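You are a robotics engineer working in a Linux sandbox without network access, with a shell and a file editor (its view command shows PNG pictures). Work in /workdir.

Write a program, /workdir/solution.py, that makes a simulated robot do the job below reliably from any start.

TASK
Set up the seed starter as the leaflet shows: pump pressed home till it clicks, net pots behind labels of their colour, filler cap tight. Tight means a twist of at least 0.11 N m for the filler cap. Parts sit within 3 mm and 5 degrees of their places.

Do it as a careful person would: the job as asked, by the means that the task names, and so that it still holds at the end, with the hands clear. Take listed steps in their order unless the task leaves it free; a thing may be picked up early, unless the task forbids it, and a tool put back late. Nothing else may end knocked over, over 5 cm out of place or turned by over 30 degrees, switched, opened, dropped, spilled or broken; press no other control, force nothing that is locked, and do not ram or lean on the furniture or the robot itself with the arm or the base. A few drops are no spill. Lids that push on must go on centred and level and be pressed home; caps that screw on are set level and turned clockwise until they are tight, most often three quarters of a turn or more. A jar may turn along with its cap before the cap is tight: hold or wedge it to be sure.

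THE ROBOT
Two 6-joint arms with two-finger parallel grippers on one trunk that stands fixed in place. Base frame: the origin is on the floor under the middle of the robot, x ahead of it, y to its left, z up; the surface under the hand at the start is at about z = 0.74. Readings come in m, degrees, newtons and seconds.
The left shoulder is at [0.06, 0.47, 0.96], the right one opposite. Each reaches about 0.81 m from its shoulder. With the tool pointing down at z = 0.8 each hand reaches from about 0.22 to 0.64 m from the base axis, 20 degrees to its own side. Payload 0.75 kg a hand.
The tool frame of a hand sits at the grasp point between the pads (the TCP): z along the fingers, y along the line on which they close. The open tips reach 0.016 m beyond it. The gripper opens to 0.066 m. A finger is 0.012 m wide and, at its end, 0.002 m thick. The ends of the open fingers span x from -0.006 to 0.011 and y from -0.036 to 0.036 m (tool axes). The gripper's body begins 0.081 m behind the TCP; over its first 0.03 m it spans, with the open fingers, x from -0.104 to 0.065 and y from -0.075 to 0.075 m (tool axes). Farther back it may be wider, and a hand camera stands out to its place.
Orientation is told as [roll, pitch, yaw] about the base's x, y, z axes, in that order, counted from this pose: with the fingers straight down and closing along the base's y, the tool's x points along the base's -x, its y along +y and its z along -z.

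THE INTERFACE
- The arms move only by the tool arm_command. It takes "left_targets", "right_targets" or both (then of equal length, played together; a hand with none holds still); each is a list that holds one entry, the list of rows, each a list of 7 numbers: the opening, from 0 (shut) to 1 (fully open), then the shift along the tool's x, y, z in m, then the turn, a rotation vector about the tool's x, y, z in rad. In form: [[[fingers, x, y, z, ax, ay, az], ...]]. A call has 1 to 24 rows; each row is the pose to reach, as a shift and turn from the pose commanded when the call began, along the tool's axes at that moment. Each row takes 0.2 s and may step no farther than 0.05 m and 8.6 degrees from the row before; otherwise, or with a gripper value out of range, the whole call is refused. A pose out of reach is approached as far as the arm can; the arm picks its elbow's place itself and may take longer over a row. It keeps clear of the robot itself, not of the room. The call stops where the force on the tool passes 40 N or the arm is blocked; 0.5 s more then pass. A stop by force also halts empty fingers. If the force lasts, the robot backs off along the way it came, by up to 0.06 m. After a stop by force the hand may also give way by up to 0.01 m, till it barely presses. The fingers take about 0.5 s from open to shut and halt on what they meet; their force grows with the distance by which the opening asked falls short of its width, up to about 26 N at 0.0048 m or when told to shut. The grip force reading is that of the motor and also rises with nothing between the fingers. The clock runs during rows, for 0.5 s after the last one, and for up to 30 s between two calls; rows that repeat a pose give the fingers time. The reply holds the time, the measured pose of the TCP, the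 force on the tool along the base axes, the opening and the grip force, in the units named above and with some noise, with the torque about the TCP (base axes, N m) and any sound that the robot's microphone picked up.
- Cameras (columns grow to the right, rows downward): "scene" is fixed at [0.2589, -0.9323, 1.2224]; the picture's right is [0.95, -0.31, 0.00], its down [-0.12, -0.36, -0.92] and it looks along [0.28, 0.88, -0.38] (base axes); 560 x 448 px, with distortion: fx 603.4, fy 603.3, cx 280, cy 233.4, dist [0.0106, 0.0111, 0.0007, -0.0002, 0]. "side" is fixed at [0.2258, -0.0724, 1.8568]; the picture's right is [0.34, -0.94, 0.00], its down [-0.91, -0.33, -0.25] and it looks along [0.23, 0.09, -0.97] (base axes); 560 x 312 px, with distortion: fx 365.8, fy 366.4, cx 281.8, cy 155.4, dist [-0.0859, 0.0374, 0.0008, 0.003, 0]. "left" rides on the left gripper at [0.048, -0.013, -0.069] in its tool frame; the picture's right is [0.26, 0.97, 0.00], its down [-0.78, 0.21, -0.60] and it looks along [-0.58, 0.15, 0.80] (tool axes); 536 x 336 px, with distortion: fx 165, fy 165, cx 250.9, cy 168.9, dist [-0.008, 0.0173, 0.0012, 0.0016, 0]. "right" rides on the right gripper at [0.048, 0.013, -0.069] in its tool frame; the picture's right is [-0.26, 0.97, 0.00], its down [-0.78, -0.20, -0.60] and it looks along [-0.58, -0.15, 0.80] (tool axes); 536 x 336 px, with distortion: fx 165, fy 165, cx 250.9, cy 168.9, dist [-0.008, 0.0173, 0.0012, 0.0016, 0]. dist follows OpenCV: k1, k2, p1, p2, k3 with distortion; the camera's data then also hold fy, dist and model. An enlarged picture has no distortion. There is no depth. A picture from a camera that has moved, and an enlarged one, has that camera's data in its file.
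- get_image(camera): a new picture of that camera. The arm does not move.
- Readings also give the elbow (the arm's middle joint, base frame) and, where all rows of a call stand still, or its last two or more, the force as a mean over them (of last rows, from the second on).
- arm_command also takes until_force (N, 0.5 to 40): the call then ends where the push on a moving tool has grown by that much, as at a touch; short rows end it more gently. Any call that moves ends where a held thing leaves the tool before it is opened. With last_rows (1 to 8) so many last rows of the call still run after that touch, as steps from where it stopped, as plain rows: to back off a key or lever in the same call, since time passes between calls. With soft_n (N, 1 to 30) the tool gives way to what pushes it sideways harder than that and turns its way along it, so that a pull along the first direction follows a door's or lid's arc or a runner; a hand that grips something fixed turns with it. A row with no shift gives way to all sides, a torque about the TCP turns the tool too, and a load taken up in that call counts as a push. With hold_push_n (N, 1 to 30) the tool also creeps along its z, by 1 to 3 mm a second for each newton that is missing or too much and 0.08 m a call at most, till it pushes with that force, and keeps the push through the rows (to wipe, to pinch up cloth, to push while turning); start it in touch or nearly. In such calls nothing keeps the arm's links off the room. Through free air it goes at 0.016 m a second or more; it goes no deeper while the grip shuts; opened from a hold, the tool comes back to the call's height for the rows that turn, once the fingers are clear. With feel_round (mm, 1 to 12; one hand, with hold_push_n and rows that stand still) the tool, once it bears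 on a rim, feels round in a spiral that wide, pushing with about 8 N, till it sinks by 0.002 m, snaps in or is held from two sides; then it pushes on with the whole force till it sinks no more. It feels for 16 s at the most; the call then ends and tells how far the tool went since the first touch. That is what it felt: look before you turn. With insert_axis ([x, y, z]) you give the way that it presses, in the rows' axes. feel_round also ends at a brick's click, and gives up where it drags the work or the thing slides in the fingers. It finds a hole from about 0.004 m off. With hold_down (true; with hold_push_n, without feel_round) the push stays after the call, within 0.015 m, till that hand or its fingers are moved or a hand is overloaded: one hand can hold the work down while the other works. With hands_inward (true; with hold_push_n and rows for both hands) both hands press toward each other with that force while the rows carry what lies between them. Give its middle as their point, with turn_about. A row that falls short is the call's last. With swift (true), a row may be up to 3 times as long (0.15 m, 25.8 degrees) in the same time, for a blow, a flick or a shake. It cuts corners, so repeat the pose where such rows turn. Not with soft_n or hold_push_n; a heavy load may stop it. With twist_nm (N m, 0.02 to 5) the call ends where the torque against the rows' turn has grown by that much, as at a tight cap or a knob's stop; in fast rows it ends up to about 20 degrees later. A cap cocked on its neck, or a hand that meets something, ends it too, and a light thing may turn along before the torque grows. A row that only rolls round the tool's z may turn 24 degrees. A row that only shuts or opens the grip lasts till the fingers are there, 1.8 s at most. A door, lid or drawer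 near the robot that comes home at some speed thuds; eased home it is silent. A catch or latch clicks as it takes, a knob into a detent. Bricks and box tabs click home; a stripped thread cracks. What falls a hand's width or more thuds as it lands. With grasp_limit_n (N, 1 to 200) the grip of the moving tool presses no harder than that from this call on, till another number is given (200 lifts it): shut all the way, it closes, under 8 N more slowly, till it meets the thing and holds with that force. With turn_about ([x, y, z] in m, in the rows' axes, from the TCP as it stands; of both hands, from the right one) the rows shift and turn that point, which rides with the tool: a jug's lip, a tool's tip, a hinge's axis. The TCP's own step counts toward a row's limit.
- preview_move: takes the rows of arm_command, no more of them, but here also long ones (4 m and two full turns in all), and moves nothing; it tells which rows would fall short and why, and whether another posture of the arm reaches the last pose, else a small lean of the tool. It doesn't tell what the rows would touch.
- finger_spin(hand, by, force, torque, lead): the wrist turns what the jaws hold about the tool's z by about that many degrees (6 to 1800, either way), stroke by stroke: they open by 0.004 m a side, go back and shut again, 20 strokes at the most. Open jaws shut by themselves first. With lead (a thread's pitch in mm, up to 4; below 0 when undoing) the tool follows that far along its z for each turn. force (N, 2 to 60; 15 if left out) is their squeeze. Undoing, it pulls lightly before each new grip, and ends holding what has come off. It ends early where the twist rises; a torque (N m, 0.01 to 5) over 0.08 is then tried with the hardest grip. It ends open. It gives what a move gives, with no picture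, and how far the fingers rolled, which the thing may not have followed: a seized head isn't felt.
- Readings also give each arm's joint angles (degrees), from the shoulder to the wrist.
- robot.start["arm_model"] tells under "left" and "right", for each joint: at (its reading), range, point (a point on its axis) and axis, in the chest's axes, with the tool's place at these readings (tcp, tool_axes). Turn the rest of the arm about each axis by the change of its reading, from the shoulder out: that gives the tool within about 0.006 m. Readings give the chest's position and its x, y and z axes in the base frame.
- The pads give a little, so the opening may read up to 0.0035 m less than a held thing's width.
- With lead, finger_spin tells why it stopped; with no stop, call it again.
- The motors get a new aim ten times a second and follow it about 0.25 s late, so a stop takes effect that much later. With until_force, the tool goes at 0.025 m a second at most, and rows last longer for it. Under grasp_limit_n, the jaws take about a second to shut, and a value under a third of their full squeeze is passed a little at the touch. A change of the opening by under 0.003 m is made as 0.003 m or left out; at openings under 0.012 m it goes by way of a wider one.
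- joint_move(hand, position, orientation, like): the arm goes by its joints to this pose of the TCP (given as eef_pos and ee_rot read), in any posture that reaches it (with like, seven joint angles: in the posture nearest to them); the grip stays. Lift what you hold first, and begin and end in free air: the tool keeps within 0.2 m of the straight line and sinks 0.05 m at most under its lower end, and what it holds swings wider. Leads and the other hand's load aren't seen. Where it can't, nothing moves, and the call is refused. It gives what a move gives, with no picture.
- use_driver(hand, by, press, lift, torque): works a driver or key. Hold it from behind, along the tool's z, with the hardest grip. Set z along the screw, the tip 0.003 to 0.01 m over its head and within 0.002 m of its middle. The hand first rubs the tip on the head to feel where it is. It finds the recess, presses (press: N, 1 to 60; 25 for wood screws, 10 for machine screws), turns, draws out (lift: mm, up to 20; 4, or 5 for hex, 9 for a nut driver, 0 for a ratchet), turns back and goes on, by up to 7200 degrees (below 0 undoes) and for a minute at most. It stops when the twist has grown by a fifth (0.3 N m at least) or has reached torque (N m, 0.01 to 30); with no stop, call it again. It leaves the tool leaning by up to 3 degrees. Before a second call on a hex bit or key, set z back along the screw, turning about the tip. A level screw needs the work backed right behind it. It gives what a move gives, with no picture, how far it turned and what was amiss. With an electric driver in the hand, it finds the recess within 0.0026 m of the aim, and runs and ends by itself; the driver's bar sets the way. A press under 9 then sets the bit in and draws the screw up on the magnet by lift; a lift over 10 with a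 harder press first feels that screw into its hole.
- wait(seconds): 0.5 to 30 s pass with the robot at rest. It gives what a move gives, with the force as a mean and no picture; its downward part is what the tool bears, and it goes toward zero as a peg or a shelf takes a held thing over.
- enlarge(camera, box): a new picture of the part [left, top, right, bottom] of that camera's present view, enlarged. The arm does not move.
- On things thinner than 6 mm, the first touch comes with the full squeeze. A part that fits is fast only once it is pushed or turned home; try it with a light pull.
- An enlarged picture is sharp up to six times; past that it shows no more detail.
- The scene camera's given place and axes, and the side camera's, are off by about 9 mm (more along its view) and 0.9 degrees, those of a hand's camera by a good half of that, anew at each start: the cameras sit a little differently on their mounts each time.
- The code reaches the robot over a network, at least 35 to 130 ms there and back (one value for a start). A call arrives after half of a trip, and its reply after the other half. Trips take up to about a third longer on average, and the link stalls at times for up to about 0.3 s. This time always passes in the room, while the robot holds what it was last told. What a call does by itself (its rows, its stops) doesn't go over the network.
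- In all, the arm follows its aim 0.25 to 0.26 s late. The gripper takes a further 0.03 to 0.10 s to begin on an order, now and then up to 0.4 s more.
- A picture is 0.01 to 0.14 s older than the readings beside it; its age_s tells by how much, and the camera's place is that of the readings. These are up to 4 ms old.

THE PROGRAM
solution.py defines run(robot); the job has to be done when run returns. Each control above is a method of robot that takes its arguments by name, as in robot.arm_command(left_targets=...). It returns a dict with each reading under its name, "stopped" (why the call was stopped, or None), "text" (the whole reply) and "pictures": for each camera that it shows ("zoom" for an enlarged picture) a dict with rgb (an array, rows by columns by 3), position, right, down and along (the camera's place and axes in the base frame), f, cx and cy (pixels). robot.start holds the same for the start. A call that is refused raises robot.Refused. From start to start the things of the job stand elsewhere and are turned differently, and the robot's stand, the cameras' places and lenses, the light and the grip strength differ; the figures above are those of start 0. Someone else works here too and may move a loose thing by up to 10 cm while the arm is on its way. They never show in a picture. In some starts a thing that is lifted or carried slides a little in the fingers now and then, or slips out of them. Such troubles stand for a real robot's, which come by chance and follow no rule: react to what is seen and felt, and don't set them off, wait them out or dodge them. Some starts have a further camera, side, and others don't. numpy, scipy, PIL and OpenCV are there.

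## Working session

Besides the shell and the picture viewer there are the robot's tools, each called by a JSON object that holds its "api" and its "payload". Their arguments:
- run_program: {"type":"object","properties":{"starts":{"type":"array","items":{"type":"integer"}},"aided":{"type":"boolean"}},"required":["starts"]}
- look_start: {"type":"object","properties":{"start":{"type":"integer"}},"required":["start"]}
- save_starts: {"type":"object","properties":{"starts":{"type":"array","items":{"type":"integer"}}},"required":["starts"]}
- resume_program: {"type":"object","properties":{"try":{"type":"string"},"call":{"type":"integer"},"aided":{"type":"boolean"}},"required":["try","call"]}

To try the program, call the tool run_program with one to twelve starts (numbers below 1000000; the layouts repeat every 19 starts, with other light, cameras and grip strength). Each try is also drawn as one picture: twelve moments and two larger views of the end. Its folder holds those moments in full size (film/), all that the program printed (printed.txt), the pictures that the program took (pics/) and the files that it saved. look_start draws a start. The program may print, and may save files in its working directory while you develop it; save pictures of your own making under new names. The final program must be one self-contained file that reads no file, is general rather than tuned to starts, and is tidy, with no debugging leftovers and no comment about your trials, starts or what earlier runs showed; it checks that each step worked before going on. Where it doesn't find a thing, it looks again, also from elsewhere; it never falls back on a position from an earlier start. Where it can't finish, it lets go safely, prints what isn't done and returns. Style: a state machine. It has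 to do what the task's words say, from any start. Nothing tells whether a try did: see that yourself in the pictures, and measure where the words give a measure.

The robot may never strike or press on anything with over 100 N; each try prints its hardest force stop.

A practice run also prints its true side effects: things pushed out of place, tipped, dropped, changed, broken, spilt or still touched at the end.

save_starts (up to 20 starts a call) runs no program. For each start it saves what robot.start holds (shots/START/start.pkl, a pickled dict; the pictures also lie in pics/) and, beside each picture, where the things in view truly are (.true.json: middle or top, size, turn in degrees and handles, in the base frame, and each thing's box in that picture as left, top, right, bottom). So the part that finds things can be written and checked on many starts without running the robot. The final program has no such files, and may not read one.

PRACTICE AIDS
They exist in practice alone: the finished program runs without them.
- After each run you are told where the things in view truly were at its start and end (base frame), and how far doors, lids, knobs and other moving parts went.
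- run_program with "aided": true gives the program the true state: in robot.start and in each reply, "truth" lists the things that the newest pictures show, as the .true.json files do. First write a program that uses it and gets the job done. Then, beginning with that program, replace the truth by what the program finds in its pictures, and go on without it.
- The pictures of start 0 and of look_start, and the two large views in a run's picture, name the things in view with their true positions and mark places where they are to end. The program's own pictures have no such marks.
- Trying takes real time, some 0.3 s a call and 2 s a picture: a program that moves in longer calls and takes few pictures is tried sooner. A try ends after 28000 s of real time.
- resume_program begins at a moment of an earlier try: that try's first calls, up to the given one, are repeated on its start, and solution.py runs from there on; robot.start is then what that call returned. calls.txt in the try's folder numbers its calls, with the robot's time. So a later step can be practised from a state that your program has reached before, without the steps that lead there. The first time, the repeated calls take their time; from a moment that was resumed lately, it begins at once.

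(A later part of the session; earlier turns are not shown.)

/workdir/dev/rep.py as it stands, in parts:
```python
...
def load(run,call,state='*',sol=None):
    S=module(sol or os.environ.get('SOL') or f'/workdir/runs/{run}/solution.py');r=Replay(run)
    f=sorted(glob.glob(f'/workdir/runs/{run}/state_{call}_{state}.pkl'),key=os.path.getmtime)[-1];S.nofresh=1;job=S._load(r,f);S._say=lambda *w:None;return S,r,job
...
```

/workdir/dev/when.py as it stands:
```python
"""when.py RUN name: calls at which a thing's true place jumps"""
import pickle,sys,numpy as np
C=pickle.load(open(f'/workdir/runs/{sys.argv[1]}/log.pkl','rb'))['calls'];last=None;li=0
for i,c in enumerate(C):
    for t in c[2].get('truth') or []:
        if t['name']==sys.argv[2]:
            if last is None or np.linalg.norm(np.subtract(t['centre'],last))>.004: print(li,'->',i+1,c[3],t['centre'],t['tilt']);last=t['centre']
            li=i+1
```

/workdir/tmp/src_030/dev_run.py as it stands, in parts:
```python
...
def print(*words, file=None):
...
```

```bash
cd /workdir; cat src/m4_arm.py; cat src/dev_run.py; cat src/dev_log.py; cat dev/go.sh
```

```text
# ------------------------------------------------------------------------------ the arms

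LINKS = [(Z, (0, 0, 0)), (Y, (0, 0, 0)), (Y, (0.05955, 0, 0.3)), (Z, (0, 0, 0.3)), (Y, (0, 0, 0)), (Z, (0, 0, 0))]
UPPER_ARM, UPPER_ARM_BEND, FOREARM, WRIST_TO_TCP = np.hypot(0.05955, 0.3), np.arctan2(0.05955, 0.3), 0.3, 0.1997
LINK_MASSES = [(1, 0.8, (0.02, 0, 0.2)), (2, 0.75, (0, 0, 0.17)), (4, 0.15, (0, 0, 0.04)), (5, 0.65, (-0.005, 0, 0.1))]
JOINTS_LOW = np.array([-110, -60, 29, -115, 14, -171]) * DEG
JOINTS_HIGH = np.array([110, 67, 155, 115, 122, 171]) * DEG
TOOL_DOWN = about(Y, np.pi)
TCP_TO_TIPS = shift(np.array([3.2, 0, 16.3]) * MM)
WIDE_OPEN = 66 * MM
# How far each joint gives per N m, and the half width of its friction band, bare and per N m.
GIVE = np.array([0.62, 0.16, 0.2, 0.83, 0.68, 2.5]) * DEG
FRICTION = np.array([0.26, 0.28, 0.1, 0.1, 0.1, 0.3]) * DEG
FRICTION_PER_LOAD = np.array([0.03, 0.058, 0.085, 0.1, 0.05, 0.0]) * DEG
ROW_SHIFT, ROW_TURN, ROWS_PER_CALL = 0.045, 8.2 * DEG, 21


def link_frames(joints):
    """The frames of the six joints and of the TCP, from the shoulder."""
    frames = [np.eye(4)]
    for index, (axis, offset) in enumerate(LINKS):
        frames.append(frames[-1] @ shift(offset) @ about(axis, joints[..., index]))
    return frames[1:] + [frames[-1] @ shift(UP * WRIST_TO_TCP)]


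def joints_for(tcp):
    """The joint angles that put the TCP at a pose from the shoulder, with elbow up and wrist bent down."""
    wrist = tcp[..., :3, 3] - WRIST_TO_TCP * tcp[..., :3, Z]
    reach = length(wrist)
    slope = np.arctan2(length(wrist[..., :2]), wrist[..., Z])
    upper, fore = (np.arccos(np.clip((near ** 2 + reach ** 2 - far ** 2) / (2 * near * reach), -1, 1))
                   for near, far in ((UPPER_ARM, FOREARM), (FOREARM, UPPER_ARM)))
    waist = np.arctan2(wrist[..., Y], wrist[..., X])
    hand = about(Y, -slope - fore) @ about(Z, -waist) @ tcp
    return np.stack([waist, slope - upper - UPPER_ARM_BEND, upper + fore + UPPER_ARM_BEND,
                     np.arctan2(hand[..., 1, 2], hand[..., 0, 2]), lean_of(hand),
                     np.arctan2(hand[..., 2, 1], -hand[..., 2, 0])], -1)


def strain(joints):
    """A cost that grows toward the ends of the joints' ranges and is infinite beyond them."""
    room = np.minimum(joints - JOINTS_LOW, JOINTS_HIGH - joints)
    cost = 3 * np.exp(-np.maximum(room, 0) / (np.array([8, 5, 9, 20, 9, 12]) * DEG)).sum(-1)
    return np.where((room > 0).all(-1), cost, np.inf)


def jacobian(joints, offset=TCP_TO_TIPS):
    """How a point of the hand shifts and turns, in base axes, per joint."""
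    frames = link_frames(joints)
    point = (frames[-1] @ offset)[..., :3, 3]
    axes = [frame[..., :3, axis] for frame, (axis, _) in zip(frames, LINKS)]
    return np.stack([np.concatenate([np.cross(axis, point - frame[..., :3, 3]), axis], -1)
                     for axis, frame in zip(axes, frames)], -1)


def weight_torques(joints):
    frames = link_frames(joints)
    torques = np.zeros(joints.shape)
    for link, mass, centre in LINK_MASSES:
        place = apply(frames[link], np.array(centre))
        for index in range(1, link + 1):
            moment = np.cross(place - frames[index][..., :3, 3], -9.81 * mass * UP)
            torques[..., index] += (moment * frames[index][..., :3, LINKS[index][0]]).sum(-1)
    return torques


class Arm:
    """One arm: its calibrated kinematics, and commands that allow for its give and friction.

    Poses of the hand are those of the point between the fingertips. `errors` holds what the
    calibration finds: six joint offsets, the camera's misplacement and the shoulder's.
    """

    def __init__(self, robot, side):
        self.robot, self.side = robot, side
        self.signs = np.array([-1, 1, 1, -1, 1, -1]) if side == "left" else np.ones(6)
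        self.shoulder = shift(np.add(robot.start["chest position"], robot.start["arm_model"][side]["point"][1]))
        self.errors, self.colour_cast = np.zeros(15), np.zeros(2)
        self.opening = WIDE_OPEN
        self.held, self.grasp = None, None
        self.bias, self.sounds = np.zeros(6), ""
        self.read(robot.start)
        picture = robot.start["pictures"][side]
        self.nominal_mount = inverse(self.hand()) @ camera_pose(picture)
        self.lens = np.array(picture["rgb"].shape[1::-1]), picture["f"], np.array([picture["cx"], picture["cy"]])
        self.lose_aim()

    def read(self, reply):
        """Takes in a reply; the finer reading of the TCP sharpens the joint angles."""
        self.reply, self.restless = reply, True
        self.sounds += str(reply.get("heard", ""))
        self.width = reply[self.side + "_gripper_width"]
        joints = np.delete(reply[self.side + "_joint angles"], 2) * DEG * self.signs
        roll, pitch, yaw = np.array(reply[self.side + "_ee_rot"]) * DEG
        self.tcp = (shift(reply[self.side + "_eef_pos"]) @ about(Z, yaw) @ about(Y, pitch) @ about(X, roll)
                    @ TOOL_DOWN)
        weights = np.repeat([6.0, 0.85], 3)
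        slopes = jacobian(joints, np.eye(4)) * weights[:, None]
        miss = pose_change(self.shoulder @ link_frames(joints)[-1], self.tcp) * weights
        self.joints = joints + np.linalg.solve(slopes.T @ slopes + np.eye(6), slopes.T @ miss)
        if self.held:
            self.held.pose = self.hand() @ self.hold

    @property
    def hold(self):
        """The pose, in the hand's frame, of the part that it holds."""
        return inverse(self.grasp.pose)

    def base(self, errors=None):
        return shift((self.errors if errors is None else errors)[..., 12:]) @ self.shoulder

    def hand(self, joints=None, errors=None):
        joints = self.joints if joints is None else joints
        errors = self.errors if errors is None else errors
        return self.base(errors) @ link_frames(joints + errors[..., :6])[-1] @ TCP_TO_TIPS

    def forearm(self, joints=None):
        return self.base() @ link_frames(self.joints if joints is None else joints)[2]

    def mount(self, errors=None):
        return self.nominal_mount @ rigid((self.errors if errors is None else errors)[..., 6:12])

    def camera(self, joints=None):
        return self.hand(joints) @ self.mount()

    def solve(self, hand):
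        return joints_for(inverse(self.base()) @ hand @ inverse(TCP_TO_TIPS)) - self.errors[:6]

    def lead(self, joints, way, push=np.zeros(6)):
        """How far the command must lead joints that move that way, for the hand to exert a push."""
        weight = 9.81 * self.held.kind.mass if self.held else 0.0
        effort = np.einsum("...i,...ij->...j", push + np.r_[weight * UP, 0, 0, 0], jacobian(joints))
        effort -= weight_torques(joints)
        return GIVE * effort + way * (FRICTION + FRICTION_PER_LOAD * np.abs(effort))

    def lose_aim(self):
        """After a stop the robot's commanded pose is known only roughly."""
        self.aim, self.aim_known = self.tcp, False

    def regain_aim(self):
        """A joint move on the spot makes the commanded pose known again; only in free air."""
        if self.aim_known:
            return
        aim = self.shoulder @ link_frames(self.joints + self.lead(self.joints, 0))[-1]
        angles = Rotation.from_matrix((aim @ TOOL_DOWN)[:3, :3]).as_euler("xyz", degrees=True)
        try:
            self.read(self.robot.joint_move(hand=self.side, position=aim[:3, 3].tolist(), orientation=angles.tolist(),
                                            like=list(self.reply[self.side + "_joint angles"])))
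        except self.robot.Refused:
            return
        self.aim, self.aim_known, self.bias = aim, not self.reply["stopped"], np.zeros(6)

    def send(self, aims, **options):
        """Plays commanded TCP poses, one per row, and tells why the robot stopped early, if it did."""
        rows = []
        for aim in aims:
            last = rows[-1] if rows else self.aim
            step = motion_of(inverse(last) @ aim)
            parts = int(max(length(step[:3]) / ROW_SHIFT, length(step[3:]) / ROW_TURN)) + 1
            rows += [last @ rigid(step * (part + 1) / parts) for part in range(parts)]
        for first in range(0, len(rows), ROWS_PER_CALL):
            call = np.array(rows[first:first + ROWS_PER_CALL])
            targets = [[self.opening / WIDE_OPEN, *row] for row in motion_of(inverse(self.aim) @ call).tolist()]
            self.read(self.robot.arm_command(**{self.side + "_targets": [targets]}, **options))
            self.aim = call[-1]
            if self.reply["stopped"]:
                self.lose_aim()
                return self.reply["stopped"]
        return None

    def follow(self, path, push=np.zeros(6), rest=0, **options):
        """Moves through joint angles, one set per row, and rests for some rows at the last."""
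        path = np.atleast_2d(path)
        way = np.clip(np.diff(np.vstack([self.joints, path]), axis=0) * min(len(path), 4) / (0.15 * DEG), -1, 1)
        aims = self.shoulder @ link_frames(path + self.bias + self.lead(path, way, push))[-1]
        return self.send([*aims] + [aims[-1]] * rest, **options)

    def line(self, hand, step):
        """Joint angles along the straight way to a pose of the hand, no more than a step apart."""
        start = self.hand()
        change = motion_of(inverse(start) @ hand)
        rows = int(max(length(change[:3]) / step, length(change[3:]) / ROW_TURN / 0.9)) + 1
        return self.solve(start @ rigid(np.arange(1, rows + 1)[:, None] / rows * change))

    def go(self, hand, step=0.02, **options):
        return self.follow(self.line(hand, step), **options)

    def settle(self, hand, within=0.8 * MM, point=np.zeros(3), tries=4):
        """Corrects the pose in free air until a point of the hand lies that near its place."""
        target = self.solve(hand)
        for _ in range(tries):
            miss = apply(hand, point) - apply(self.hand(), point)
            if length(miss * [1, 1, 0.6]) < within and np.abs(target - self.joints).max() < 1.2 * DEG:
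                break
            self.bias = np.clip(self.bias + 0.5 * (target - self.joints), -DEG, DEG)
            if self.follow(target):
                break

    def relax(self):
        """Brings the command to where the hand is, so that it does not spring when the fingers open."""
        self.bias = np.zeros(6)
        self.follow(self.joints)

    def grip(self, opening, squeeze=None):
        self.opening = float(np.clip(opening, 0, WIDE_OPEN))
        self.send([self.aim], **({"grasp_limit_n": squeeze} if squeeze else {}))

    @property
    def twist(self):
        """The torque with which the hand turns clockwise about the vertical, friction included."""
        return self.reply[self.side + "_ft_torque"][Z]

    def heard(self, sound):
        return sound in self.sounds

    def pause(self, seconds=0.5):
        self.read(self.robot.wait(seconds=seconds))
        self.restless = False


def pose_change(start, end):
    """The shift and turn from one pose to another, in base axes."""
    return np.concatenate([end[..., :3, 3] - start[..., :3, 3], motion_of(end @ inverse(start))[..., 3:]], -1)


def camera_pose(picture):
    left, _, right = np.linalg.svd(np.c_[picture["right"], picture["down"], picture["along"]])
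    pose = shift(picture["position"])
    pose[:3, :3] = left @ right
    return pose
import io as _io, traceback as _tb, glob as _glob, json as _json
_NAMES = {'seed starter tank': TANK, 'grow deck': DECK, 'green net pot': POTS['green'], 'purple net pot': POTS['purple'],
          'orange net pot': POTS['orange'], 'peat cone': CONE, 'sprouting dome': DOME, 'lamp post': POST,
          'lamp hood': HOOD, 'water pump': PUMP, 'filler cap': CAP}


def _shared(robot):
    table = {"robot": robot, **{"kind " + name: kind for name, kind in _NAMES.items()}}
    table.update({name: value for name, value in globals().items()
                  if isinstance(value, Obstacle) or isinstance(value, type) and value.__module__ == Job.__module__})
    return table


def _dump(job, robot, path):
    ids = {id(value): name for name, value in _shared(robot).items()}
    for view in job.views:
        view.fields = {}
        for name in ("image", "colours", "clear"):
            view.__dict__.pop(name, None)

    class P(_pickle.Pickler):
        def persistent_id(self, value):
            return ids.get(id(value))
    with open(path, "wb") as file:
        P(file).dump((job, robot.count))


def _load(robot, path):
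    table = _shared(robot)

    class U(_pickle.Unpickler):
        def persistent_load(self, name):
            return table[name]
    job, robot.count = U(open(path, "rb")).load()
    for arm in job.arms:
        arm.__dict__.setdefault("sounds", "")
    job.world.__dict__.setdefault("misses", [])
    job.__dict__.setdefault("tank_searches", 0)
    job.__dict__.setdefault("inspection_due", False)
    return job


def _say(*words):
    with open("trace.txt", "a") as file:
        print(*words, file=file)


_measure = measure_grasp


def print(*words, file=None):
    import builtins
    if file is not None:
        return builtins.print(*words, file=file)
    _say("  TROUBLE", *words)
    if "Trouble" not in _tb.format_exc(limit=0) and "NoneType: None" not in _tb.format_exc(limit=0):
        _say(_tb.format_exc(limit=-3))


def measure_grasp(world, arm, *more):
    before = arm.grasp.pose
    seen = _measure(world, arm, *more)
    change = motion_of(inverse(arm.grasp.pose) @ before)
    _say("     grasp", seen, (change[:3] / MM).round(1), (change[3:] / DEG).round(1), "w", round(arm.width / MM, 1))
    return seen


_sight = sight


def sight(world, view, thing, covariance, radius=0.0, pose=None):
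    found = _sight(world, view, thing, covariance, radius, pose)
    start = thing.pose if pose is None else pose
    _say("     sight #%d" % view.arm.robot.count, thing.kind.name, "m%.2f s%.2f t%.2f" % (found.match, found.share, tint(found, thing.kind)),
         ((apply(found.pose, thing.kind.mesh.centre) - apply(start, thing.kind.mesh.centre)) / MM).round(1),
         (pose_change(start, found.pose)[3:] / DEG).round(1))
    if hasattr(view.arm.robot, "sights"):
        view.arm.robot.sights.append((view.arm.robot.count, thing.kind, found))
    return found


_lower = Fitter.lower


def _logged_lower(self, height, *more, **named):
    left = _lower(self, height, *more, **named)
    _say("     lower to %.1f" % (height / MM), named.get("force", ""), "->", (self.place / MM).round(1), self.arm.reply[self.arm.side + "_contact_force"], self.arm.reply["stopped"] or "", self.arm.reply.get("heard", ""))
    if 0 and self.arm.held and self.arm.held.kind is HOOD and _json.load(open("/workdir/tmp/dev.json")).get("only"):
        snap(self.arm, self.arm.held.pose[:3, 3], 0.1)
        t = {t["name"]: t for t in self.arm.robot.truth}
        if "lamp post" in t and "lamp hood" in t:
            _say("         ", [(t[n]["centre"], t[n]["yaw"], t[n]["tilt"], t[n]["foot_top_z"]) for n in ("lamp post", "lamp hood")])
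    return left


Fitter.lower = _logged_lower


_CONFIG = _json.load(open("/workdir/tmp/dev.json"))


def _truth_line(job, robot):
    things = {t["name"]: t for t in robot.truth or []}
    if "seed starter tank" in things:
        robot.true_tank = things["seed starter tank"]
    tank = getattr(robot, "true_tank", None)
    mine = [t for t in robot.truth or [] if job.part and _NAMES.get(t["name"]) is job.part.kind]
    if tank and mine:
        frame = inverse(planar(*tank["centre"], tank["yaw"] * DEG) @ shift([0, 0, -0.043]))
        t = min(mine, key=lambda t: length(np.array(t["centre"]) - job.part.centre))
        _say("     TRUE", t["name"], (apply(frame, np.array(t["centre"])) / MM).round(1), "yaw", round(wrap((t["yaw"] - tank["yaw"]) * DEG) / DEG),
             "tilt", t["tilt"], "| believed", (apply(inverse(job.tank.pose), job.part.centre) / MM).round(1))


def _drive(job, robot, config, save=True):
    np.set_printoptions(suppress=True, linewidth=200)
    while job.state != "done":
        if save:
            _dump(job, robot, "state_%d_%s.pkl" % (robot.count, job.state))
        move = job.move
        _say("#%d t%.0f" % (robot.count, max(arm.reply["time"] for arm in job.arms)), job.state,
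             job.part.kind.name if job.part else "",
             "%s lean %d w%.0f cost %.1f" % (move.arm.side, 180 - lean_of(move.pose @ move.grip.pose) / DEG, move.grip.width / MM, move.cost)
             if move and job.state in ("pick", "carry") else "")
        here = job.state + (" " + job.part.kind.name if job.part else "")
        if any(here.startswith(stop) for stop in config.get("stop", [])):
            return
        robot.note, state = here, job.state
        if state == "next_part" and config.get("only"):
            job.slots = [slot for slot in job.slots if any(word in slot.kind.name for word in config["only"])]
        job.step()
        if job.state == "finish" and config.get("late") and job.slots and job.slots[-1].thing and not hasattr(job, "late"):
            job.late, job.state = True, "recover"
            _say("  TROUBLE (late recover test)")
        if state == "check":
            _truth_line(job, robot)


def run(robot):
    cv2.setNumThreads(1)
    config = _CONFIG
    robot = Logged(robot)
    try:
        if robot.start["time"] > 0.3:
            job = _load(robot, config["resume"])
            robot.first = robot.count
            _say("resumed", config["resume"], robot.start["time"], max(arm.reply["time"] for arm in job.arms))
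        else:
            job = Job(robot)
        if "experiment" in globals():
            experiment(job, robot)
        else:
            _drive(job, robot, config)
    except Exception:
        _say(_tb.format_exc(limit=-1) if "Trouble" in _tb.format_exc(limit=0) else _tb.format_exc(limit=-3))
    finally:
        import resource
        _say("RSS", resource.getrusage(resource.RUSAGE_SELF).ru_maxrss // 1024, "cpu", round(_time.process_time()))
        robot.save(first=getattr(robot, "__dict__").get("first", 0))
import pickle as _pickle, time as _time, os as _os


class Logged:
    """Development only: records every call."""

    def __init__(self, robot):
        self._robot, self.start, self.Refused = robot, robot.start, robot.Refused
        self.calls, self.truth, self.count = [], robot.start.get("truth"), 0
        self.note = ""

    def __getattr__(self, name):
        if name not in ("arm_command", "enlarge", "get_image", "wait", "joint_move", "finger_spin", "preview_move"):

        def call(**arguments):
            reply = getattr(self._robot, name)(**arguments)
            self.count += 1
            kept = dict(reply)
            kept["pictures"] = {key: {**picture, "rgb": cv2.imencode(".png", picture["rgb"])[1]}
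                                for key, picture in (reply.get("pictures") or {}).items()}
            self.truth = reply.get("truth") or self.truth
            self.calls.append((name, arguments, kept, self.note, _time.process_time()))
            return reply
        return call

    def save(self, **more):
        _pickle.dump(dict(start=self.start, calls=self.calls, **more), open("log.pkl", "wb"))
#!/bin/bash
# go.sh STATEFILE 'stop1,stop2' [extra dev file]
cd /workdir
python3 - "$1" "$2" <<'PY'
import sys,json,glob
json.dump(dict(resume=(glob.glob('/workdir/runs/'+sys.argv[1]+'*')+[''])[0] if sys.argv[1] else '',stop=[s for s in sys.argv[2].split(',') if s],**json.loads(__import__('os').environ.get('OPT','{}')),only=[s for s in __import__('os').environ.get('ONLY','').split(',') if s]),open('/workdir/tmp/dev.json','w'));print(open('/workdir/tmp/dev.json').read())
PY
src/build.sh dev_log.py dev_run.py $3 && python3 -c "import solution"
```

```bash
cd /workdir; grep -n "dome" runs/027_start165/trace.txt | grep -E "^[0-9]+:#" | head -30; dev/tw 027_start165 560 700 170 | grep -v "sight" | head -80
```

```text
237:#441 t656 plan dome 
238:#441 t656 pick dome right lean 10 w48 cost 1.4
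243:#455 t678 plan dome 
244:#455 t678 carry dome right lean 9 w48 cost 1.0
247:#459 t686 fit dome 
252:#470 t696 secure dome 
253:#473 t700 check dome 
257:#475 t701 next_part dome 
258:#475 t701 plan dome 
259:#475 t701 pick dome right lean 9 w48 cost 1.5
264:#485 t716 plan dome 
265:#485 t716 carry dome right lean 9 w48 cost 1.1
268:#489 t722 fit dome 
273:#494 t728 secure dome 
274:#497 t732 check dome 
278:#499 t733 next_part dome 
279:#499 t733 plan dome 
280:#499 t733 pick dome right lean 0 w48 cost 1.0
285:#511 t751 plan dome 
286:#511 t751 carry dome right lean 0 w48 cost 0.8
289:#514 t757 fit dome 
294:#519 t763 secure dome 
295:#522 t767 check dome 
299:#524 t768 next_part dome 
#658 t942 check filler cap 
     TRUE filler cap [-87.7  38.5  70. ] yaw -120 tilt 0 | believed [-87.8  38.4  70. ]
#659 t942 next_part filler cap 
#659 t942 plan lamp post 
#659 t942 pick lamp post right lean 14 w14 cost 0.3
     grasp True [-1.7  0.3  0.3] [-0.7  0.2  1.2] w 13.0
#673 t963 plan lamp post 
#673 t963 carry lamp post right lean 15 w14 cost 0.2
     grasp True [-0.3 -0.2 -0.4] [ 0.1 -1.8 -1.1] w 13.0
#677 t969 fit lamp post 
     lower to 18.0  -> [ 1.1  6.6 23.6] [-1.5, -2.1, 6.7]  
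     lower to 20.4 1.0 -> [-1.9 -0.7 23.6] [0.9, 0.4, 0.3]  
     lower to 19.4  -> [-0.5  0.2 21.9] [1.4, 4.0, 1.3]  
     lower to 19.4  -> [-0.4  0.4 21. ] [2.8, 6.8, -1.6]  
     lower to 19.4  -> [ 1.   0.  19.2] [1.2, 4.3, -2.9]  
     lower to 14.6 2.0 -> [ 0.6  0.2 15.1] [0.4, -0.9, 0.4]  
     lower to -0.5  -> [0.1 0.1 0.4] [0.0, 0.5, 1.2]  
     lower to -1.0 12.0 -> [ 0.5  0.2 -0.2] [0.1, 1.1, 8.2]  
     lower to -1.0 22.0 -> [ 0.7  0.2 -0.2] [1.3, 1.0, 14.7]  
     lower to -1.0 32.0 -> [ 0.8  0.1 -0.1] [-1.0, -1.8, 20.7]  
#695 t990 secure lamp post 
#699 t995 check lamp post 
     TRUE lamp post [  1.2  45.  133. ] yaw -1 tilt 0 | believed [  0.5  44.5 133. ]
```

```bash
cd /workdir; dev/tw 027_start165 455 560 170 | head -90; cat > tmp/q1.py <<'E'
import pickle,sys,numpy as np
C=pickle.load(open('/workdir/runs/027_start165/log.pkl','rb'))['calls']
for i in range(510,527):
    n,a,r,note,_=C[i]
    s='right'
    print(i+1,n,note,r['time'],r.get(s+'_eef_pos'),r.get(s+'_ee_rot'),r.get(s+'_contact_force'),r.get(s+'_gripper_width'),r.get('stopped'),r.get('heard'), len(a.get('right_targets',[[]])[0]))
    for t in r.get('truth') or []:
        if n=='enlarge': print('     ',t['name'],t['centre'],t['tilt'])
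E
dev/L tmp/q1.py
```

```text
#455 t678 plan dome 
#455 t678 carry dome right lean 9 w48 cost 1.0
     sight #459 dome m0.87 s0.74 t0.99 [ 0.   0.  -0.1] [ 0.2  0.1 -0.2]
     grasp True [ 0.  -0.   0.1] [-0.1 -0.1  0.2] w 45.8
#459 t686 fit dome 
     sight #460 tank m0.89 s0.23 t0.86 [0.3 0.2 0.1] [ 0. -0.  0.]
     sight #460 tank m0.89 s0.23 t0.86 [0.2 0.1 0.1] [-0. -0.  0.]
     lower to 12.0  -> [-0.6 -0.8 12.6] [-0.1, -1.4, 1.4]  
     lower to 2.0  -> [-0.3 -0.5  3.1] [-0.4, 0.9, 0.9]  
#470 t696 secure dome 
#473 t700 check dome 
     sight #475 dome m0.74 s0.93 t1.00 [-0.3 -0.7 -1.1] [0.2 0.3 0.8]
     sight #475 dome m0.67 s1.00 t1.00 [-0.6 -0.9 -0.1] [ 0.  -0.1  1.7]
     TRUE sprouting dome [-63.6 -23.1  92. ] yaw 125 tilt 0 | believed [-63.1 -22.5  91.2]
#475 t701 next_part dome 
#475 t701 plan dome 
#475 t701 pick dome right lean 9 w48 cost 1.5
     sight #478 dome m0.94 s1.00 t0.99 [ 0.4  0.2 -0.1] [-0.1 -0.   1.7]
     sight #478 dome m0.94 s1.00 t0.99 [ 0.6  0.  -8.8] [-0.1 -0.2  0.5]
     sight #484 dome m0.93 s0.71 t0.99 [-0.  -0.2  0.9] [-0.4  0.2  0.4]
     grasp True [ 0.3 -0.1 -0.9] [ 0.3  0.4 -0.3] w 45.2
#485 t716 plan dome 
#485 t716 carry dome right lean 9 w48 cost 1.1
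     sight #489 dome m0.82 s0.72 t0.98 [-0. -0. -0.] [ 0.3  0.2 -0.4]
     grasp True [-0.  -0.1  0. ] [0.  0.4 0.4] w 45.2
#489 t722 fit dome 
     sight #490 tank m0.93 s0.15 t0.98 [-0.  -0.4 -0.5] [-0.1  0.  -0. ]
     sight #490 tank m0.93 s0.15 t0.98 [-0.  -0.3 -0.4] [-0.  0. -0.]
     lower to 12.0  -> [-0.3  0.7 13.4] [0.4, 0.0, 0.6]  
     lower to 2.0  -> [-0.4 -0.2  1.5] [-0.8, -0.8, 0.8]  
#494 t728 secure dome 
#497 t732 check dome 
     sight #499 dome m0.86 s1.00 t1.00 [-0.1  0.2 -0.4] [ 0.3  0.  -0.4]
     sight #499 dome m0.85 s1.00 t1.00 [-0.1  0.3 -0.1] [ 0.1 -0.  -0.3]
     TRUE sprouting dome [ -0.6 -23.   92. ] yaw -132 tilt 0 | believed [ -0.3 -22.1  91.2]
#499 t733 next_part dome 
#499 t733 plan dome 
#499 t733 pick dome right lean 0 w48 cost 1.0
     sight #503 dome m0.90 s1.00 t0.96 [-0.2 -0.5  0.6] [-0.7 -0.2 -0.6]
     sight #503 dome m0.76 s1.00 t0.96 [-0.1  0.1 -6.1] [-3.7  1.   0.4]
     sight #510 dome m0.88 s0.74 t0.99 [ 0.2 -0.2 -0.1] [-0.5  0.1  0.2]
     grasp True [ 0.2 -0.1  0.1] [-0.1  0.5 -0.2] w 45.8
#511 t751 plan dome 
#511 t751 carry dome right lean 0 w48 cost 0.8
     sight #514 dome m0.75 s0.74 t0.93 [-0. -0. -0.] [-0.1 -0.   0.4]
     grasp True [0. 0. 0.] [ 0.   0.1 -0.4] w 45.8
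#514 t757 fit dome 
     sight #515 tank m0.89 s0.18 t0.95 [ 0.  -0.2 -0.1] [ 0. -0.  0.]
     sight #515 tank m0.89 s0.18 t0.95 [-0.  -0.1 -0.1] [0. 0. 0.]
     lower to 12.0  -> [-0.1  0.  12.2] [-0.2, 1.7, 2.1]  
     lower to 2.0  -> [ 0.  -0.1  2. ] [0.2, 0.1, 1.9]  
#519 t763 secure dome 
#522 t767 check dome 
     sight #524 dome m0.86 s1.00 t0.83 [ 0.1 -0.3 -0.3] [-0.1  0.1 -0.3]
     sight #524 dome m0.86 s1.00 t0.83 [ 0.1 -0.4 -0.1] [ 0.1  0.  -0. ]
     TRUE sprouting dome [ 65.4 -21.9  92. ] yaw -100 tilt 0 | believed [ 64.4 -21.9  91.2]
#524 t768 next_part dome 
#524 t768 plan filler cap 
#524 t768 pick filler cap left lean 0 w34 cost 2.5
     sight #529 filler cap m0.85 s1.00 t1.00 [-0.   0.2  0.1] [ 0.1 -0.4 -1.4]
     sight #529 filler cap m0.64 s1.00 t1.00 [-0.1  0.1 -0.8] [-0.3 -1.2 -0.5]
     sight #535 filler cap m0.85 s0.68 t0.99 [ 0.1 -0.   0.1] [ 0.2  0.5 -0.2]
     grasp True [-0.1  0.1 -0.1] [0.2 0.5 0.2] w 32.8
#536 t788 plan filler cap 
#536 t788 carry filler cap left lean 0 w34 cost 1.3
     sight #539 filler cap m0.86 s0.67 t0.98 [-0.   0.1 -0.1] [-0.2 -0.4  0.1]
     grasp True [-0.   0.   0.1] [ 0.3 -0.3 -0.1] w 32.8
#539 t793 fit filler cap 
     sight #540 tank m0.89 s0.22 t0.95 [-0.5  1.1  0. ] [-0.1  0.1 -0.3]
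     sight #540 tank m0.85 s0.23 t0.95 [-0.3  0.8 -0. ] [ 0.   0.  -0.1]
     lower to 3.0  -> [-0.6 -0.   4.5] [0.3, -0.5, 7.0]  
#543 t797 secure filler cap 
511 arm_command pick dome 751.3 [0.4672, -0.2876, 0.8053] [1.2, 0.4, 96.5] [0.4, -0.2, -1.9] 0.0458 None None 5
512 arm_command carry dome 756.1 [0.2835, -0.0675, 0.8916] [0.6, 0.3, 108.3] [-1.4, -2.2, 0.6] 0.0458 None None 21
513 wait carry dome 757.2 [0.2835, -0.0675, 0.8915] [0.7, 0.3, 108.3] [-0.8, -1.8, 0.5] 0.0458 None None 0Traceback (most recent call last):
  File "/workdir/tmp/q1.py", line 6, in <module>
    print(i+1,n,note,r['time'],r.get(s+'_eef_pos'),r.get(s+'_ee_rot'),r.get(s+'_contact_force'),r.get(s+'_gripper_width'),r.get('stopped'),r.get('heard'), len(a.get('right_targets',[[]])[0]))
                     ~^^^^^^^^
KeyError: 'time'
```

```bash
cd /workdir; sed -i "s/r\['time'\]/r.get('time')/" tmp/q1.py; dev/L tmp/q1.py; python3 dev/when.py 027_start165 'green net pot'; python3 dev/when.py 027_start165 'purple net pot';python3 dev/when.py 027_start165 'grow deck'
```

```text
511 arm_command pick dome 751.3 [0.4672, -0.2876, 0.8053] [1.2, 0.4, 96.5] [0.4, -0.2, -1.9] 0.0458 None None 5
512 arm_command carry dome 756.1 [0.2835, -0.0675, 0.8916] [0.6, 0.3, 108.3] [-1.4, -2.2, 0.6] 0.0458 None None 21
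513 wait carry dome 757.2 [0.2835, -0.0675, 0.8915] [0.7, 0.3, 108.3] [-0.8, -1.8, 0.5] 0.0458 None None 0
514 enlarge carry dome None None None None None None None 0
      seed starter tank [0.306, -0.003, 0.783] 0
      grow deck [0.284, -0.003, 0.804] 0
      green net pot [0.284, 0.062, 0.803] 0
      peat cone [0.284, 0.062, 0.808] 0
      sprouting dome [0.284, 0.061, 0.832] 0
      purple net pot [0.284, -0.002, 0.803] 0
      peat cone [0.283, -0.066, 0.808] 0
      sprouting dome [0.282, -0.067, 0.878] 1
      orange net pot [0.283, -0.067, 0.803] 0
      peat cone [0.283, -0.001, 0.808] 0
      sprouting dome [0.283, -0.002, 0.832] 0
      lamp post [0.525, -0.22, 0.819] 0
      lamp hood [0.62, -0.336, 0.759] 0
      water pump [0.283, -0.034, 0.771] 0
      filler cap [0.435, 0.225, 0.756] 0
      green potting mat [0.544, -0.04, 0.751] 0
515 enlarge fit dome None None None None None None None 0
      seed starter tank [0.306, -0.003, 0.783] 0
      grow deck [0.284, -0.003, 0.804] 0
      green net pot [0.284, 0.062, 0.803] 0
      peat cone [0.284, 0.062, 0.808] 0
      sprouting dome [0.284, 0.061, 0.832] 0
      purple net pot [0.284, -0.002, 0.803] 0
      peat cone [0.283, -0.066, 0.808] 0
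      sprouting dome [0.282, -0.067, 0.878] 1
      orange net pot [0.283, -0.067, 0.803] 0
      peat cone [0.283, -0.001, 0.808] 0
      sprouting dome [0.283, -0.002, 0.832] 0
      lamp post [0.525, -0.22, 0.819] 0
      lamp hood [0.62, -0.336, 0.759] 0
      water pump [0.283, -0.034, 0.771] 0
      filler cap [0.435, 0.225, 0.756] 0
      green potting mat [0.544, -0.04, 0.751] 0
516 arm_command fit dome 759.1 [0.2834, -0.0655, 0.8705] [0.6, -0.1, 107.9] [0.4, 0.3, 2.0] 0.0458 None None 3
517 arm_command fit dome 759.9 [0.2832, -0.0666, 0.87] [0.7, 0.2, 107.8] [-0.4, 1.3, -0.6] 0.0458 None None 1
518 arm_command fit dome 761.7 [0.2835, -0.0669, 0.859] [0.4, 0.0, 107.8] [-0.2, 1.7, 2.1] 0.0458 None None 6
519 arm_command fit dome 763.0 [0.2836, -0.0667, 0.8487] [0.4, 0.0, 107.8] [0.2, 0.1, 1.9] 0.0461 None None 4
520 arm_command secure dome 764.0 [0.2834, -0.0675, 0.8477] [0.5, 0.2, 107.8] [-0.1, -0.9, 0.9] 0.0531 None None 1
521 arm_command secure dome 765.3 [0.2833, -0.0686, 0.8633] [0.5, 0.4, 107.8] [-0.9, -0.4, -2.2] 0.0531 None thud 4
522 arm_command secure dome 766.7 [0.2827, -0.0699, 0.9016] [0.5, 0.3, 107.8] [-0.4, 0.0, -2.0] 0.0531 None thud, thud 4
523 wait check dome 767.7 [0.2827, -0.0698, 0.9021] [0.5, 0.3, 107.8] [-0.9, 0.8, -1.2] 0.0531 None None 0
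524 enlarge check dome None None None None None None None 0
      seed starter tank [0.306, -0.002, 0.783] 0
      grow deck [0.284, -0.001, 0.804] 0
      green net pot [0.219, 0.091, 0.757] 81
      peat cone [-0.291, 0.335, 0.012] 87
      sprouting dome [0.19, 0.727, 0.019] 0
      purple net pot [0.286, 0.005, 0.824] 51
      peat cone [0.283, -0.067, 0.808] 0
      sprouting dome [0.283, -0.067, 0.832] 0
      orange net pot [0.282, -0.066, 0.803] 0
      peat cone [0.289, 0.009, 0.826] 52
      sprouting dome [0.395, 0.082, 0.772] 97
      lamp post [0.525, -0.22, 0.819] 0
      lamp hood [0.62, -0.336, 0.759] 0
      water pump [0.283, -0.033, 0.771] 0
      filler cap [0.435, 0.225, 0.756] 0
      green potting mat [0.544, -0.04, 0.751] 0
525 arm_command pick filler cap 772.4 [0.3346, -0.4684, 1.1177] [-0.1, -15.1, 0.1] [1.9, -0.3, 0.3] 0.0531 None None 17
526 arm_command pick filler cap 777.1 [0.3344, -0.4697, 1.1178] [0.0, -15.3, -0.2] [2.3, 0.1, 2.2] 0.0531 None None 0
527 arm_command pick filler cap 778.9 [0.3342, -0.4697, 1.1176] [0.0, -15.3, -0.3] [1.7, 0.4, 1.5] 0.0531 None None 0
0 -> 1 wake [0.51, 0.215, 0.77] 0
287 -> 288 pick green net pot [0.508, 0.216, 0.794] 0
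288 -> 289 carry green net pot [0.285, 0.06, 0.864] 0
292 -> 293 fit green net pot [0.286, 0.062, 0.839] 1
297 -> 298 fit green net pot [0.287, 0.061, 0.827] 1
298 -> 299 fit green net pot [0.287, 0.061, 0.803] 0
518 -> 519 fit dome [0.287, 0.077, 0.833] 79
519 -> 520 secure dome [0.217, 0.094, 0.76] 78
520 -> 521 secure dome [0.219, 0.091, 0.757] 81
0 -> 1 wake [0.51, 0.29, 0.77] 0
315 -> 316 pick purple net pot [0.508, 0.29, 0.794] 0
316 -> 317 carry purple net pot [0.284, -0.005, 0.863] 1
320 -> 321 fit purple net pot [0.283, -0.002, 0.84] 0
321 -> 322 fit purple net pot [0.284, -0.003, 0.83] 1
322 -> 323 fit purple net pot [0.284, -0.003, 0.806] 0
518 -> 519 fit dome [0.283, 0.008, 0.828] 72
519 -> 520 secure dome [0.286, 0.005, 0.824] 51
0 -> 1 wake [0.413, -0.022, 0.756] 0
118 -> 119 pick deck [0.413, -0.022, 0.781] 0
119 -> 120 carry deck [0.424, -0.326, 0.9] 20
120 -> 121 carry deck [0.316, -0.419, 0.774] 1
123 -> 124 put_down deck [0.316, -0.42, 0.757] 1
124 -> 125 put_down deck [0.315, -0.42, 0.749] 1
255 -> 256 pick deck [0.313, -0.422, 0.773] 0
256 -> 257 carry deck [0.286, 0.011, 0.905] 8
257 -> 258 carry deck [0.282, 0.001, 0.836] 1
262 -> 263 fit deck [0.283, 0.0, 0.819] 6
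263 -> 264 fit deck [0.284, 0.001, 0.81] 6
266 -> 267 fit deck [0.285, -0.003, 0.805] 0
```

```bash
cd /workdir; cat > tmp/q1.py <<'E'
import pickle,sys,numpy as np
C=pickle.load(open('/workdir/runs/027_start165/log.pkl','rb'))['calls']
for i in range(515,521):
    n,a,r,note,_=C[i]
    s='right'
    print(i+1,n,note,r.get('time'),r.get(s+'_eef_pos'),r.get(s+'_contact_force'),r.get(s+'_gripper_width'),r.get('heard'))
    for t in r.get('truth') or []:
        if t['name'] not in('lamp post','lamp hood','filler cap','green potting mat'): print('     ',t['name'],t['centre'],t['tilt'],t['yaw'],t.get('foot_top_z'))
print(C[518][2]['truth'][7])
print(C[518][2]['text'])
E
dev/L tmp/q1.py
```

```text
516 arm_command fit dome 759.1 [0.2834, -0.0655, 0.8705] [0.4, 0.3, 2.0] 0.0458 None
      seed starter tank [0.306, -0.003, 0.783] 0 -91.0 [0.74, 0.826]
      grow deck [0.284, -0.003, 0.804] 0 89.0 [0.796, 0.813]
      green net pot [0.284, 0.062, 0.803] 0 -22.0 [0.781, 0.825]
      peat cone [0.284, 0.062, 0.808] 0 82.0 [0.784, 0.832]
      sprouting dome [0.284, 0.061, 0.832] 0 34.0 [0.813, 0.851]
      purple net pot [0.284, -0.002, 0.803] 0 -71.0 [0.781, 0.825]
      peat cone [0.283, -0.066, 0.808] 0 137.0 [0.784, 0.832]
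      sprouting dome [0.282, -0.066, 0.857] 1 169.0 [0.837, 0.876]
      orange net pot [0.283, -0.067, 0.803] 0 -138.0 [0.781, 0.825]
      peat cone [0.283, -0.001, 0.808] 0 -23.0 [0.784, 0.832]
      sprouting dome [0.283, -0.002, 0.832] 0 137.0 [0.813, 0.851]
      water pump [0.283, -0.034, 0.771] 0 81.0 [0.747, 0.794]
517 arm_command fit dome 759.9 [0.2832, -0.0666, 0.87] [-0.4, 1.3, -0.6] 0.0458 None
      seed starter tank [0.306, -0.003, 0.783] 0 -91.0 [0.74, 0.826]
      grow deck [0.284, -0.003, 0.804] 0 89.0 [0.796, 0.813]
      green net pot [0.284, 0.062, 0.803] 0 -22.0 [0.781, 0.825]
      peat cone [0.284, 0.062, 0.808] 0 82.0 [0.784, 0.832]
      sprouting dome [0.284, 0.061, 0.832] 0 34.0 [0.813, 0.851]
      purple net pot [0.284, -0.002, 0.803] 0 -71.0 [0.781, 0.825]
      peat cone [0.283, -0.066, 0.808] 0 137.0 [0.784, 0.832]
      sprouting dome [0.282, -0.067, 0.856] 1 169.0 [0.837, 0.876]
      orange net pot [0.283, -0.067, 0.803] 0 -138.0 [0.781, 0.825]
      peat cone [0.283, -0.001, 0.808] 0 -23.0 [0.784, 0.832]
      sprouting dome [0.283, -0.002, 0.832] 0 137.0 [0.813, 0.851]
      water pump [0.283, -0.034, 0.771] 0 81.0 [0.747, 0.794]
518 arm_command fit dome 761.7 [0.2835, -0.0669, 0.859] [-0.2, 1.7, 2.1] 0.0458 None
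      seed starter tank [0.306, -0.003, 0.783] 0 -91.0 [0.74, 0.826]
      grow deck [0.284, -0.003, 0.804] 0 89.0 [0.796, 0.813]
      green net pot [0.284, 0.062, 0.803] 0 -22.0 [0.781, 0.825]
      peat cone [0.284, 0.062, 0.808] 0 82.0 [0.784, 0.832]
      sprouting dome [0.284, 0.061, 0.832] 0 34.0 [0.813, 0.851]
      purple net pot [0.284, -0.002, 0.803] 0 -71.0 [0.781, 0.825]
      peat cone [0.283, -0.066, 0.808] 0 137.0 [0.784, 0.832]
      sprouting dome [0.282, -0.067, 0.845] 1 169.0 [0.826, 0.865]
      orange net pot [0.283, -0.067, 0.803] 0 -138.0 [0.781, 0.825]
      peat cone [0.283, -0.001, 0.808] 0 -23.0 [0.784, 0.832]
      sprouting dome [0.283, -0.002, 0.832] 0 137.0 [0.813, 0.851]
      water pump [0.283, -0.034, 0.771] 0 81.0 [0.747, 0.794]
519 arm_command fit dome 763.0 [0.2836, -0.0667, 0.8487] [0.2, 0.1, 1.9] 0.0461 None
      seed starter tank [0.306, -0.002, 0.783] 0 -91.0 [0.74, 0.826]
      grow deck [0.284, -0.001, 0.804] 0 88.0 [0.796, 0.813]
      green net pot [0.287, 0.077, 0.833] 79 -59.0 [0.803, 0.863]
      peat cone [0.305, 0.104, 0.837] 92 -54.0 [0.821, 0.853]
      sprouting dome [0.326, 0.118, 0.83] 121 -63.0 [0.793, 0.867]
      purple net pot [0.283, 0.008, 0.828] 72 -67.0 [0.798, 0.858]
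      peat cone [0.283, -0.066, 0.808] 0 176.0 [0.784, 0.832]
      sprouting dome [0.282, -0.067, 0.835] 1 169.0 [0.816, 0.855]
      orange net pot [0.282, -0.066, 0.803] 0 -142.0 [0.781, 0.825]
      peat cone [0.284, 0.013, 0.828] 74 -40.0 [0.803, 0.853]
      sprouting dome [0.303, 0.035, 0.843] 65 126.0 [0.808, 0.877]
      water pump [0.283, -0.033, 0.771] 0 81.0 [0.747, 0.794]
520 arm_command secure dome 764.0 [0.2834, -0.0675, 0.8477] [-0.1, -0.9, 0.9] 0.0531 None
      seed starter tank [0.306, -0.002, 0.783] 0 -91.0 [0.74, 0.826]
      grow deck [0.284, -0.001, 0.804] 0 88.0 [0.796, 0.813]
      green net pot [0.217, 0.094, 0.76] 78 19.0 [0.736, 0.784]
      peat cone [0.16, 0.251, 0.752] 87 35.0 [0.736, 0.768]
      sprouting dome [0.282, 0.356, 0.764] 91 104.0 [0.73, 0.798]
      purple net pot [0.286, 0.005, 0.824] 51 -71.0 [0.789, 0.859]
      peat cone [0.283, -0.067, 0.808] 0 176.0 [0.784, 0.832]
      sprouting dome [0.283, -0.067, 0.832] 0 169.0 [0.813, 0.851]
      orange net pot [0.282, -0.066, 0.803] 0 -142.0 [0.781, 0.825]
      peat cone [0.289, 0.009, 0.826] 52 -42.0 [0.797, 0.855]
      sprouting dome [0.395, 0.082, 0.772] 97 59.0 [0.737, 0.806]
      water pump [0.283, -0.033, 0.771] 0 81.0 [0.747, 0.794]
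521 arm_command secure dome 765.3 [0.2833, -0.0686, 0.8633] [-0.9, -0.4, -2.2] 0.0531 thud
      seed starter tank [0.306, -0.002, 0.783] 0 -91.0 [0.74, 0.826]
      grow deck [0.284, -0.001, 0.804] 0 88.0 [0.796, 0.813]
      green net pot [0.219, 0.091, 0.757] 81 20.0 [0.735, 0.779]
      peat cone [-0.096, 0.429, 0.012] 87 -180.0 [-0.007, 0.032]
      sprouting dome [0.243, 0.61, 0.729] 92 -86.0 [0.695, 0.764]
      purple net pot [0.286, 0.005, 0.824] 51 -71.0 [0.789, 0.859]
      peat cone [0.283, -0.067, 0.808] 0 176.0 [0.784, 0.832]
      sprouting dome [0.283, -0.067, 0.832] 0 169.0 [0.813, 0.851]
      orange net pot [0.282, -0.066, 0.803] 0 -142.0 [0.781, 0.825]
      peat cone [0.289, 0.009, 0.826] 52 -42.0 [0.797, 0.855]
      sprouting dome [0.395, 0.082, 0.772] 97 59.0 [0.737, 0.806]
      water pump [0.283, -0.033, 0.771] 0 81.0 [0.747, 0.794]
{'name': 'sprouting dome', 'centre': [0.282, -0.067, 0.835], 'size': [0.048, 0.048, 0.038], 'yaw': 169.0, 'tilt': 1, 'foot_top_z': [0.816, 0.855]}
time: 763.0
left_eef_pos: [0.3306, 0.4704, 1.1175]
left_ee_rot: [0.2, -15.2, 0.6]
left_contact_force: [-0.1, 0.5, 0.6]
left_ft_torque: [0.0, -0.04, 0.0]
left_gripper_width: 0.0328
left_gripper_force: 0.0
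left_joint angles: [0.2, -25.7, 0.0, 105.3, -0.4, 85.3, 0.8]
left_elbow: [-0.017, 0.4701, 1.2561]
right_eef_pos: [0.2836, -0.0667, 0.8487]
right_ee_rot: [0.4, 0.0, 107.8]
right_contact_force: [0.2, 0.1, 1.9]
right_ft_torque: [-0.03, 0.03, 0.01]
right_gripper_width: 0.0461
right_gripper_force: 7.7
right_joint angles: [60.9, 29.3, 0.0, 89.3, 0.3, 61.7, -47.1]
right_elbow: [0.1571, -0.2961, 1.192]
right joints allow a turn about the tool's z of: [220.0, -120.0]
chest position: [-0.0001, 0.0, 0.9601]
chest axes: [[1.0, 0.0, 0.0], [0.0, 1.0, 0.0], [0.0, 0.0, 1.0]]
```

```bash
cd /workdir; cat > dev/nudge.py <<'E'
"""nudge.py RUNS: when do seated pots / cones change yaw or place, by state"""
import pickle,sys,glob,numpy as np,collections,os
out=[]
for d in sorted(sum([glob.glob(f'/workdir/runs/{r}_*') for r in sys.argv[1:]],[])):
    if not os.path.exists(d+'/log.pkl'): continue
    C=pickle.load(open(d+'/log.pkl','rb'))['calls']
    rows=[]
    for i,(n,a,r,note,_) in enumerate(C):
        if r.get('truth'):
            rows.append((i+1,n,note,r.get('time'),[(t['name'],t['centre'],t['yaw'],t['tilt']) for t in r['truth']],
                {k:r.get(k) for k in r if k.endswith(('_eef_pos','_gripper_width','_contact_force','_gripper_force'))},r.get('heard')))
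    pickle.dump(rows,open('/workdir/tmp/truth_'+os.path.basename(d)+'.pkl','wb'))
    print(os.path.basename(d),len(rows),flush=True)
    del C
E
dev/L dev/nudge.py 022 023 027 028 029 | tr '\n' ';'
```

```text
022_start41 870;022_start43 768;022_start44 915;022_start48 867;022_start50 867;022_start51 899;022_start54 931;022_start55 834;023_start57 1000;023_start58 798;023_start59 918;023_start61 1226;023_start66 802;023_start68 966;023_start71 999;023_start72 1302;027_start136 984;027_start152 965;027_start153 997;027_start157 806;027_start161 873;027_start162 1193;027_start165 932;027_start168 899;028_start173 1815;028_start174 1408;028_start179 1497;028_start180 1783;028_start182 1947;028_start183 838;028_start184 856;028_start188 1573;029_start190 990;029_start191 922;029_start194 961;029_start195 950;029_start196 1067;029_start197 1123;029_start200 1032;029_start204 962;
```

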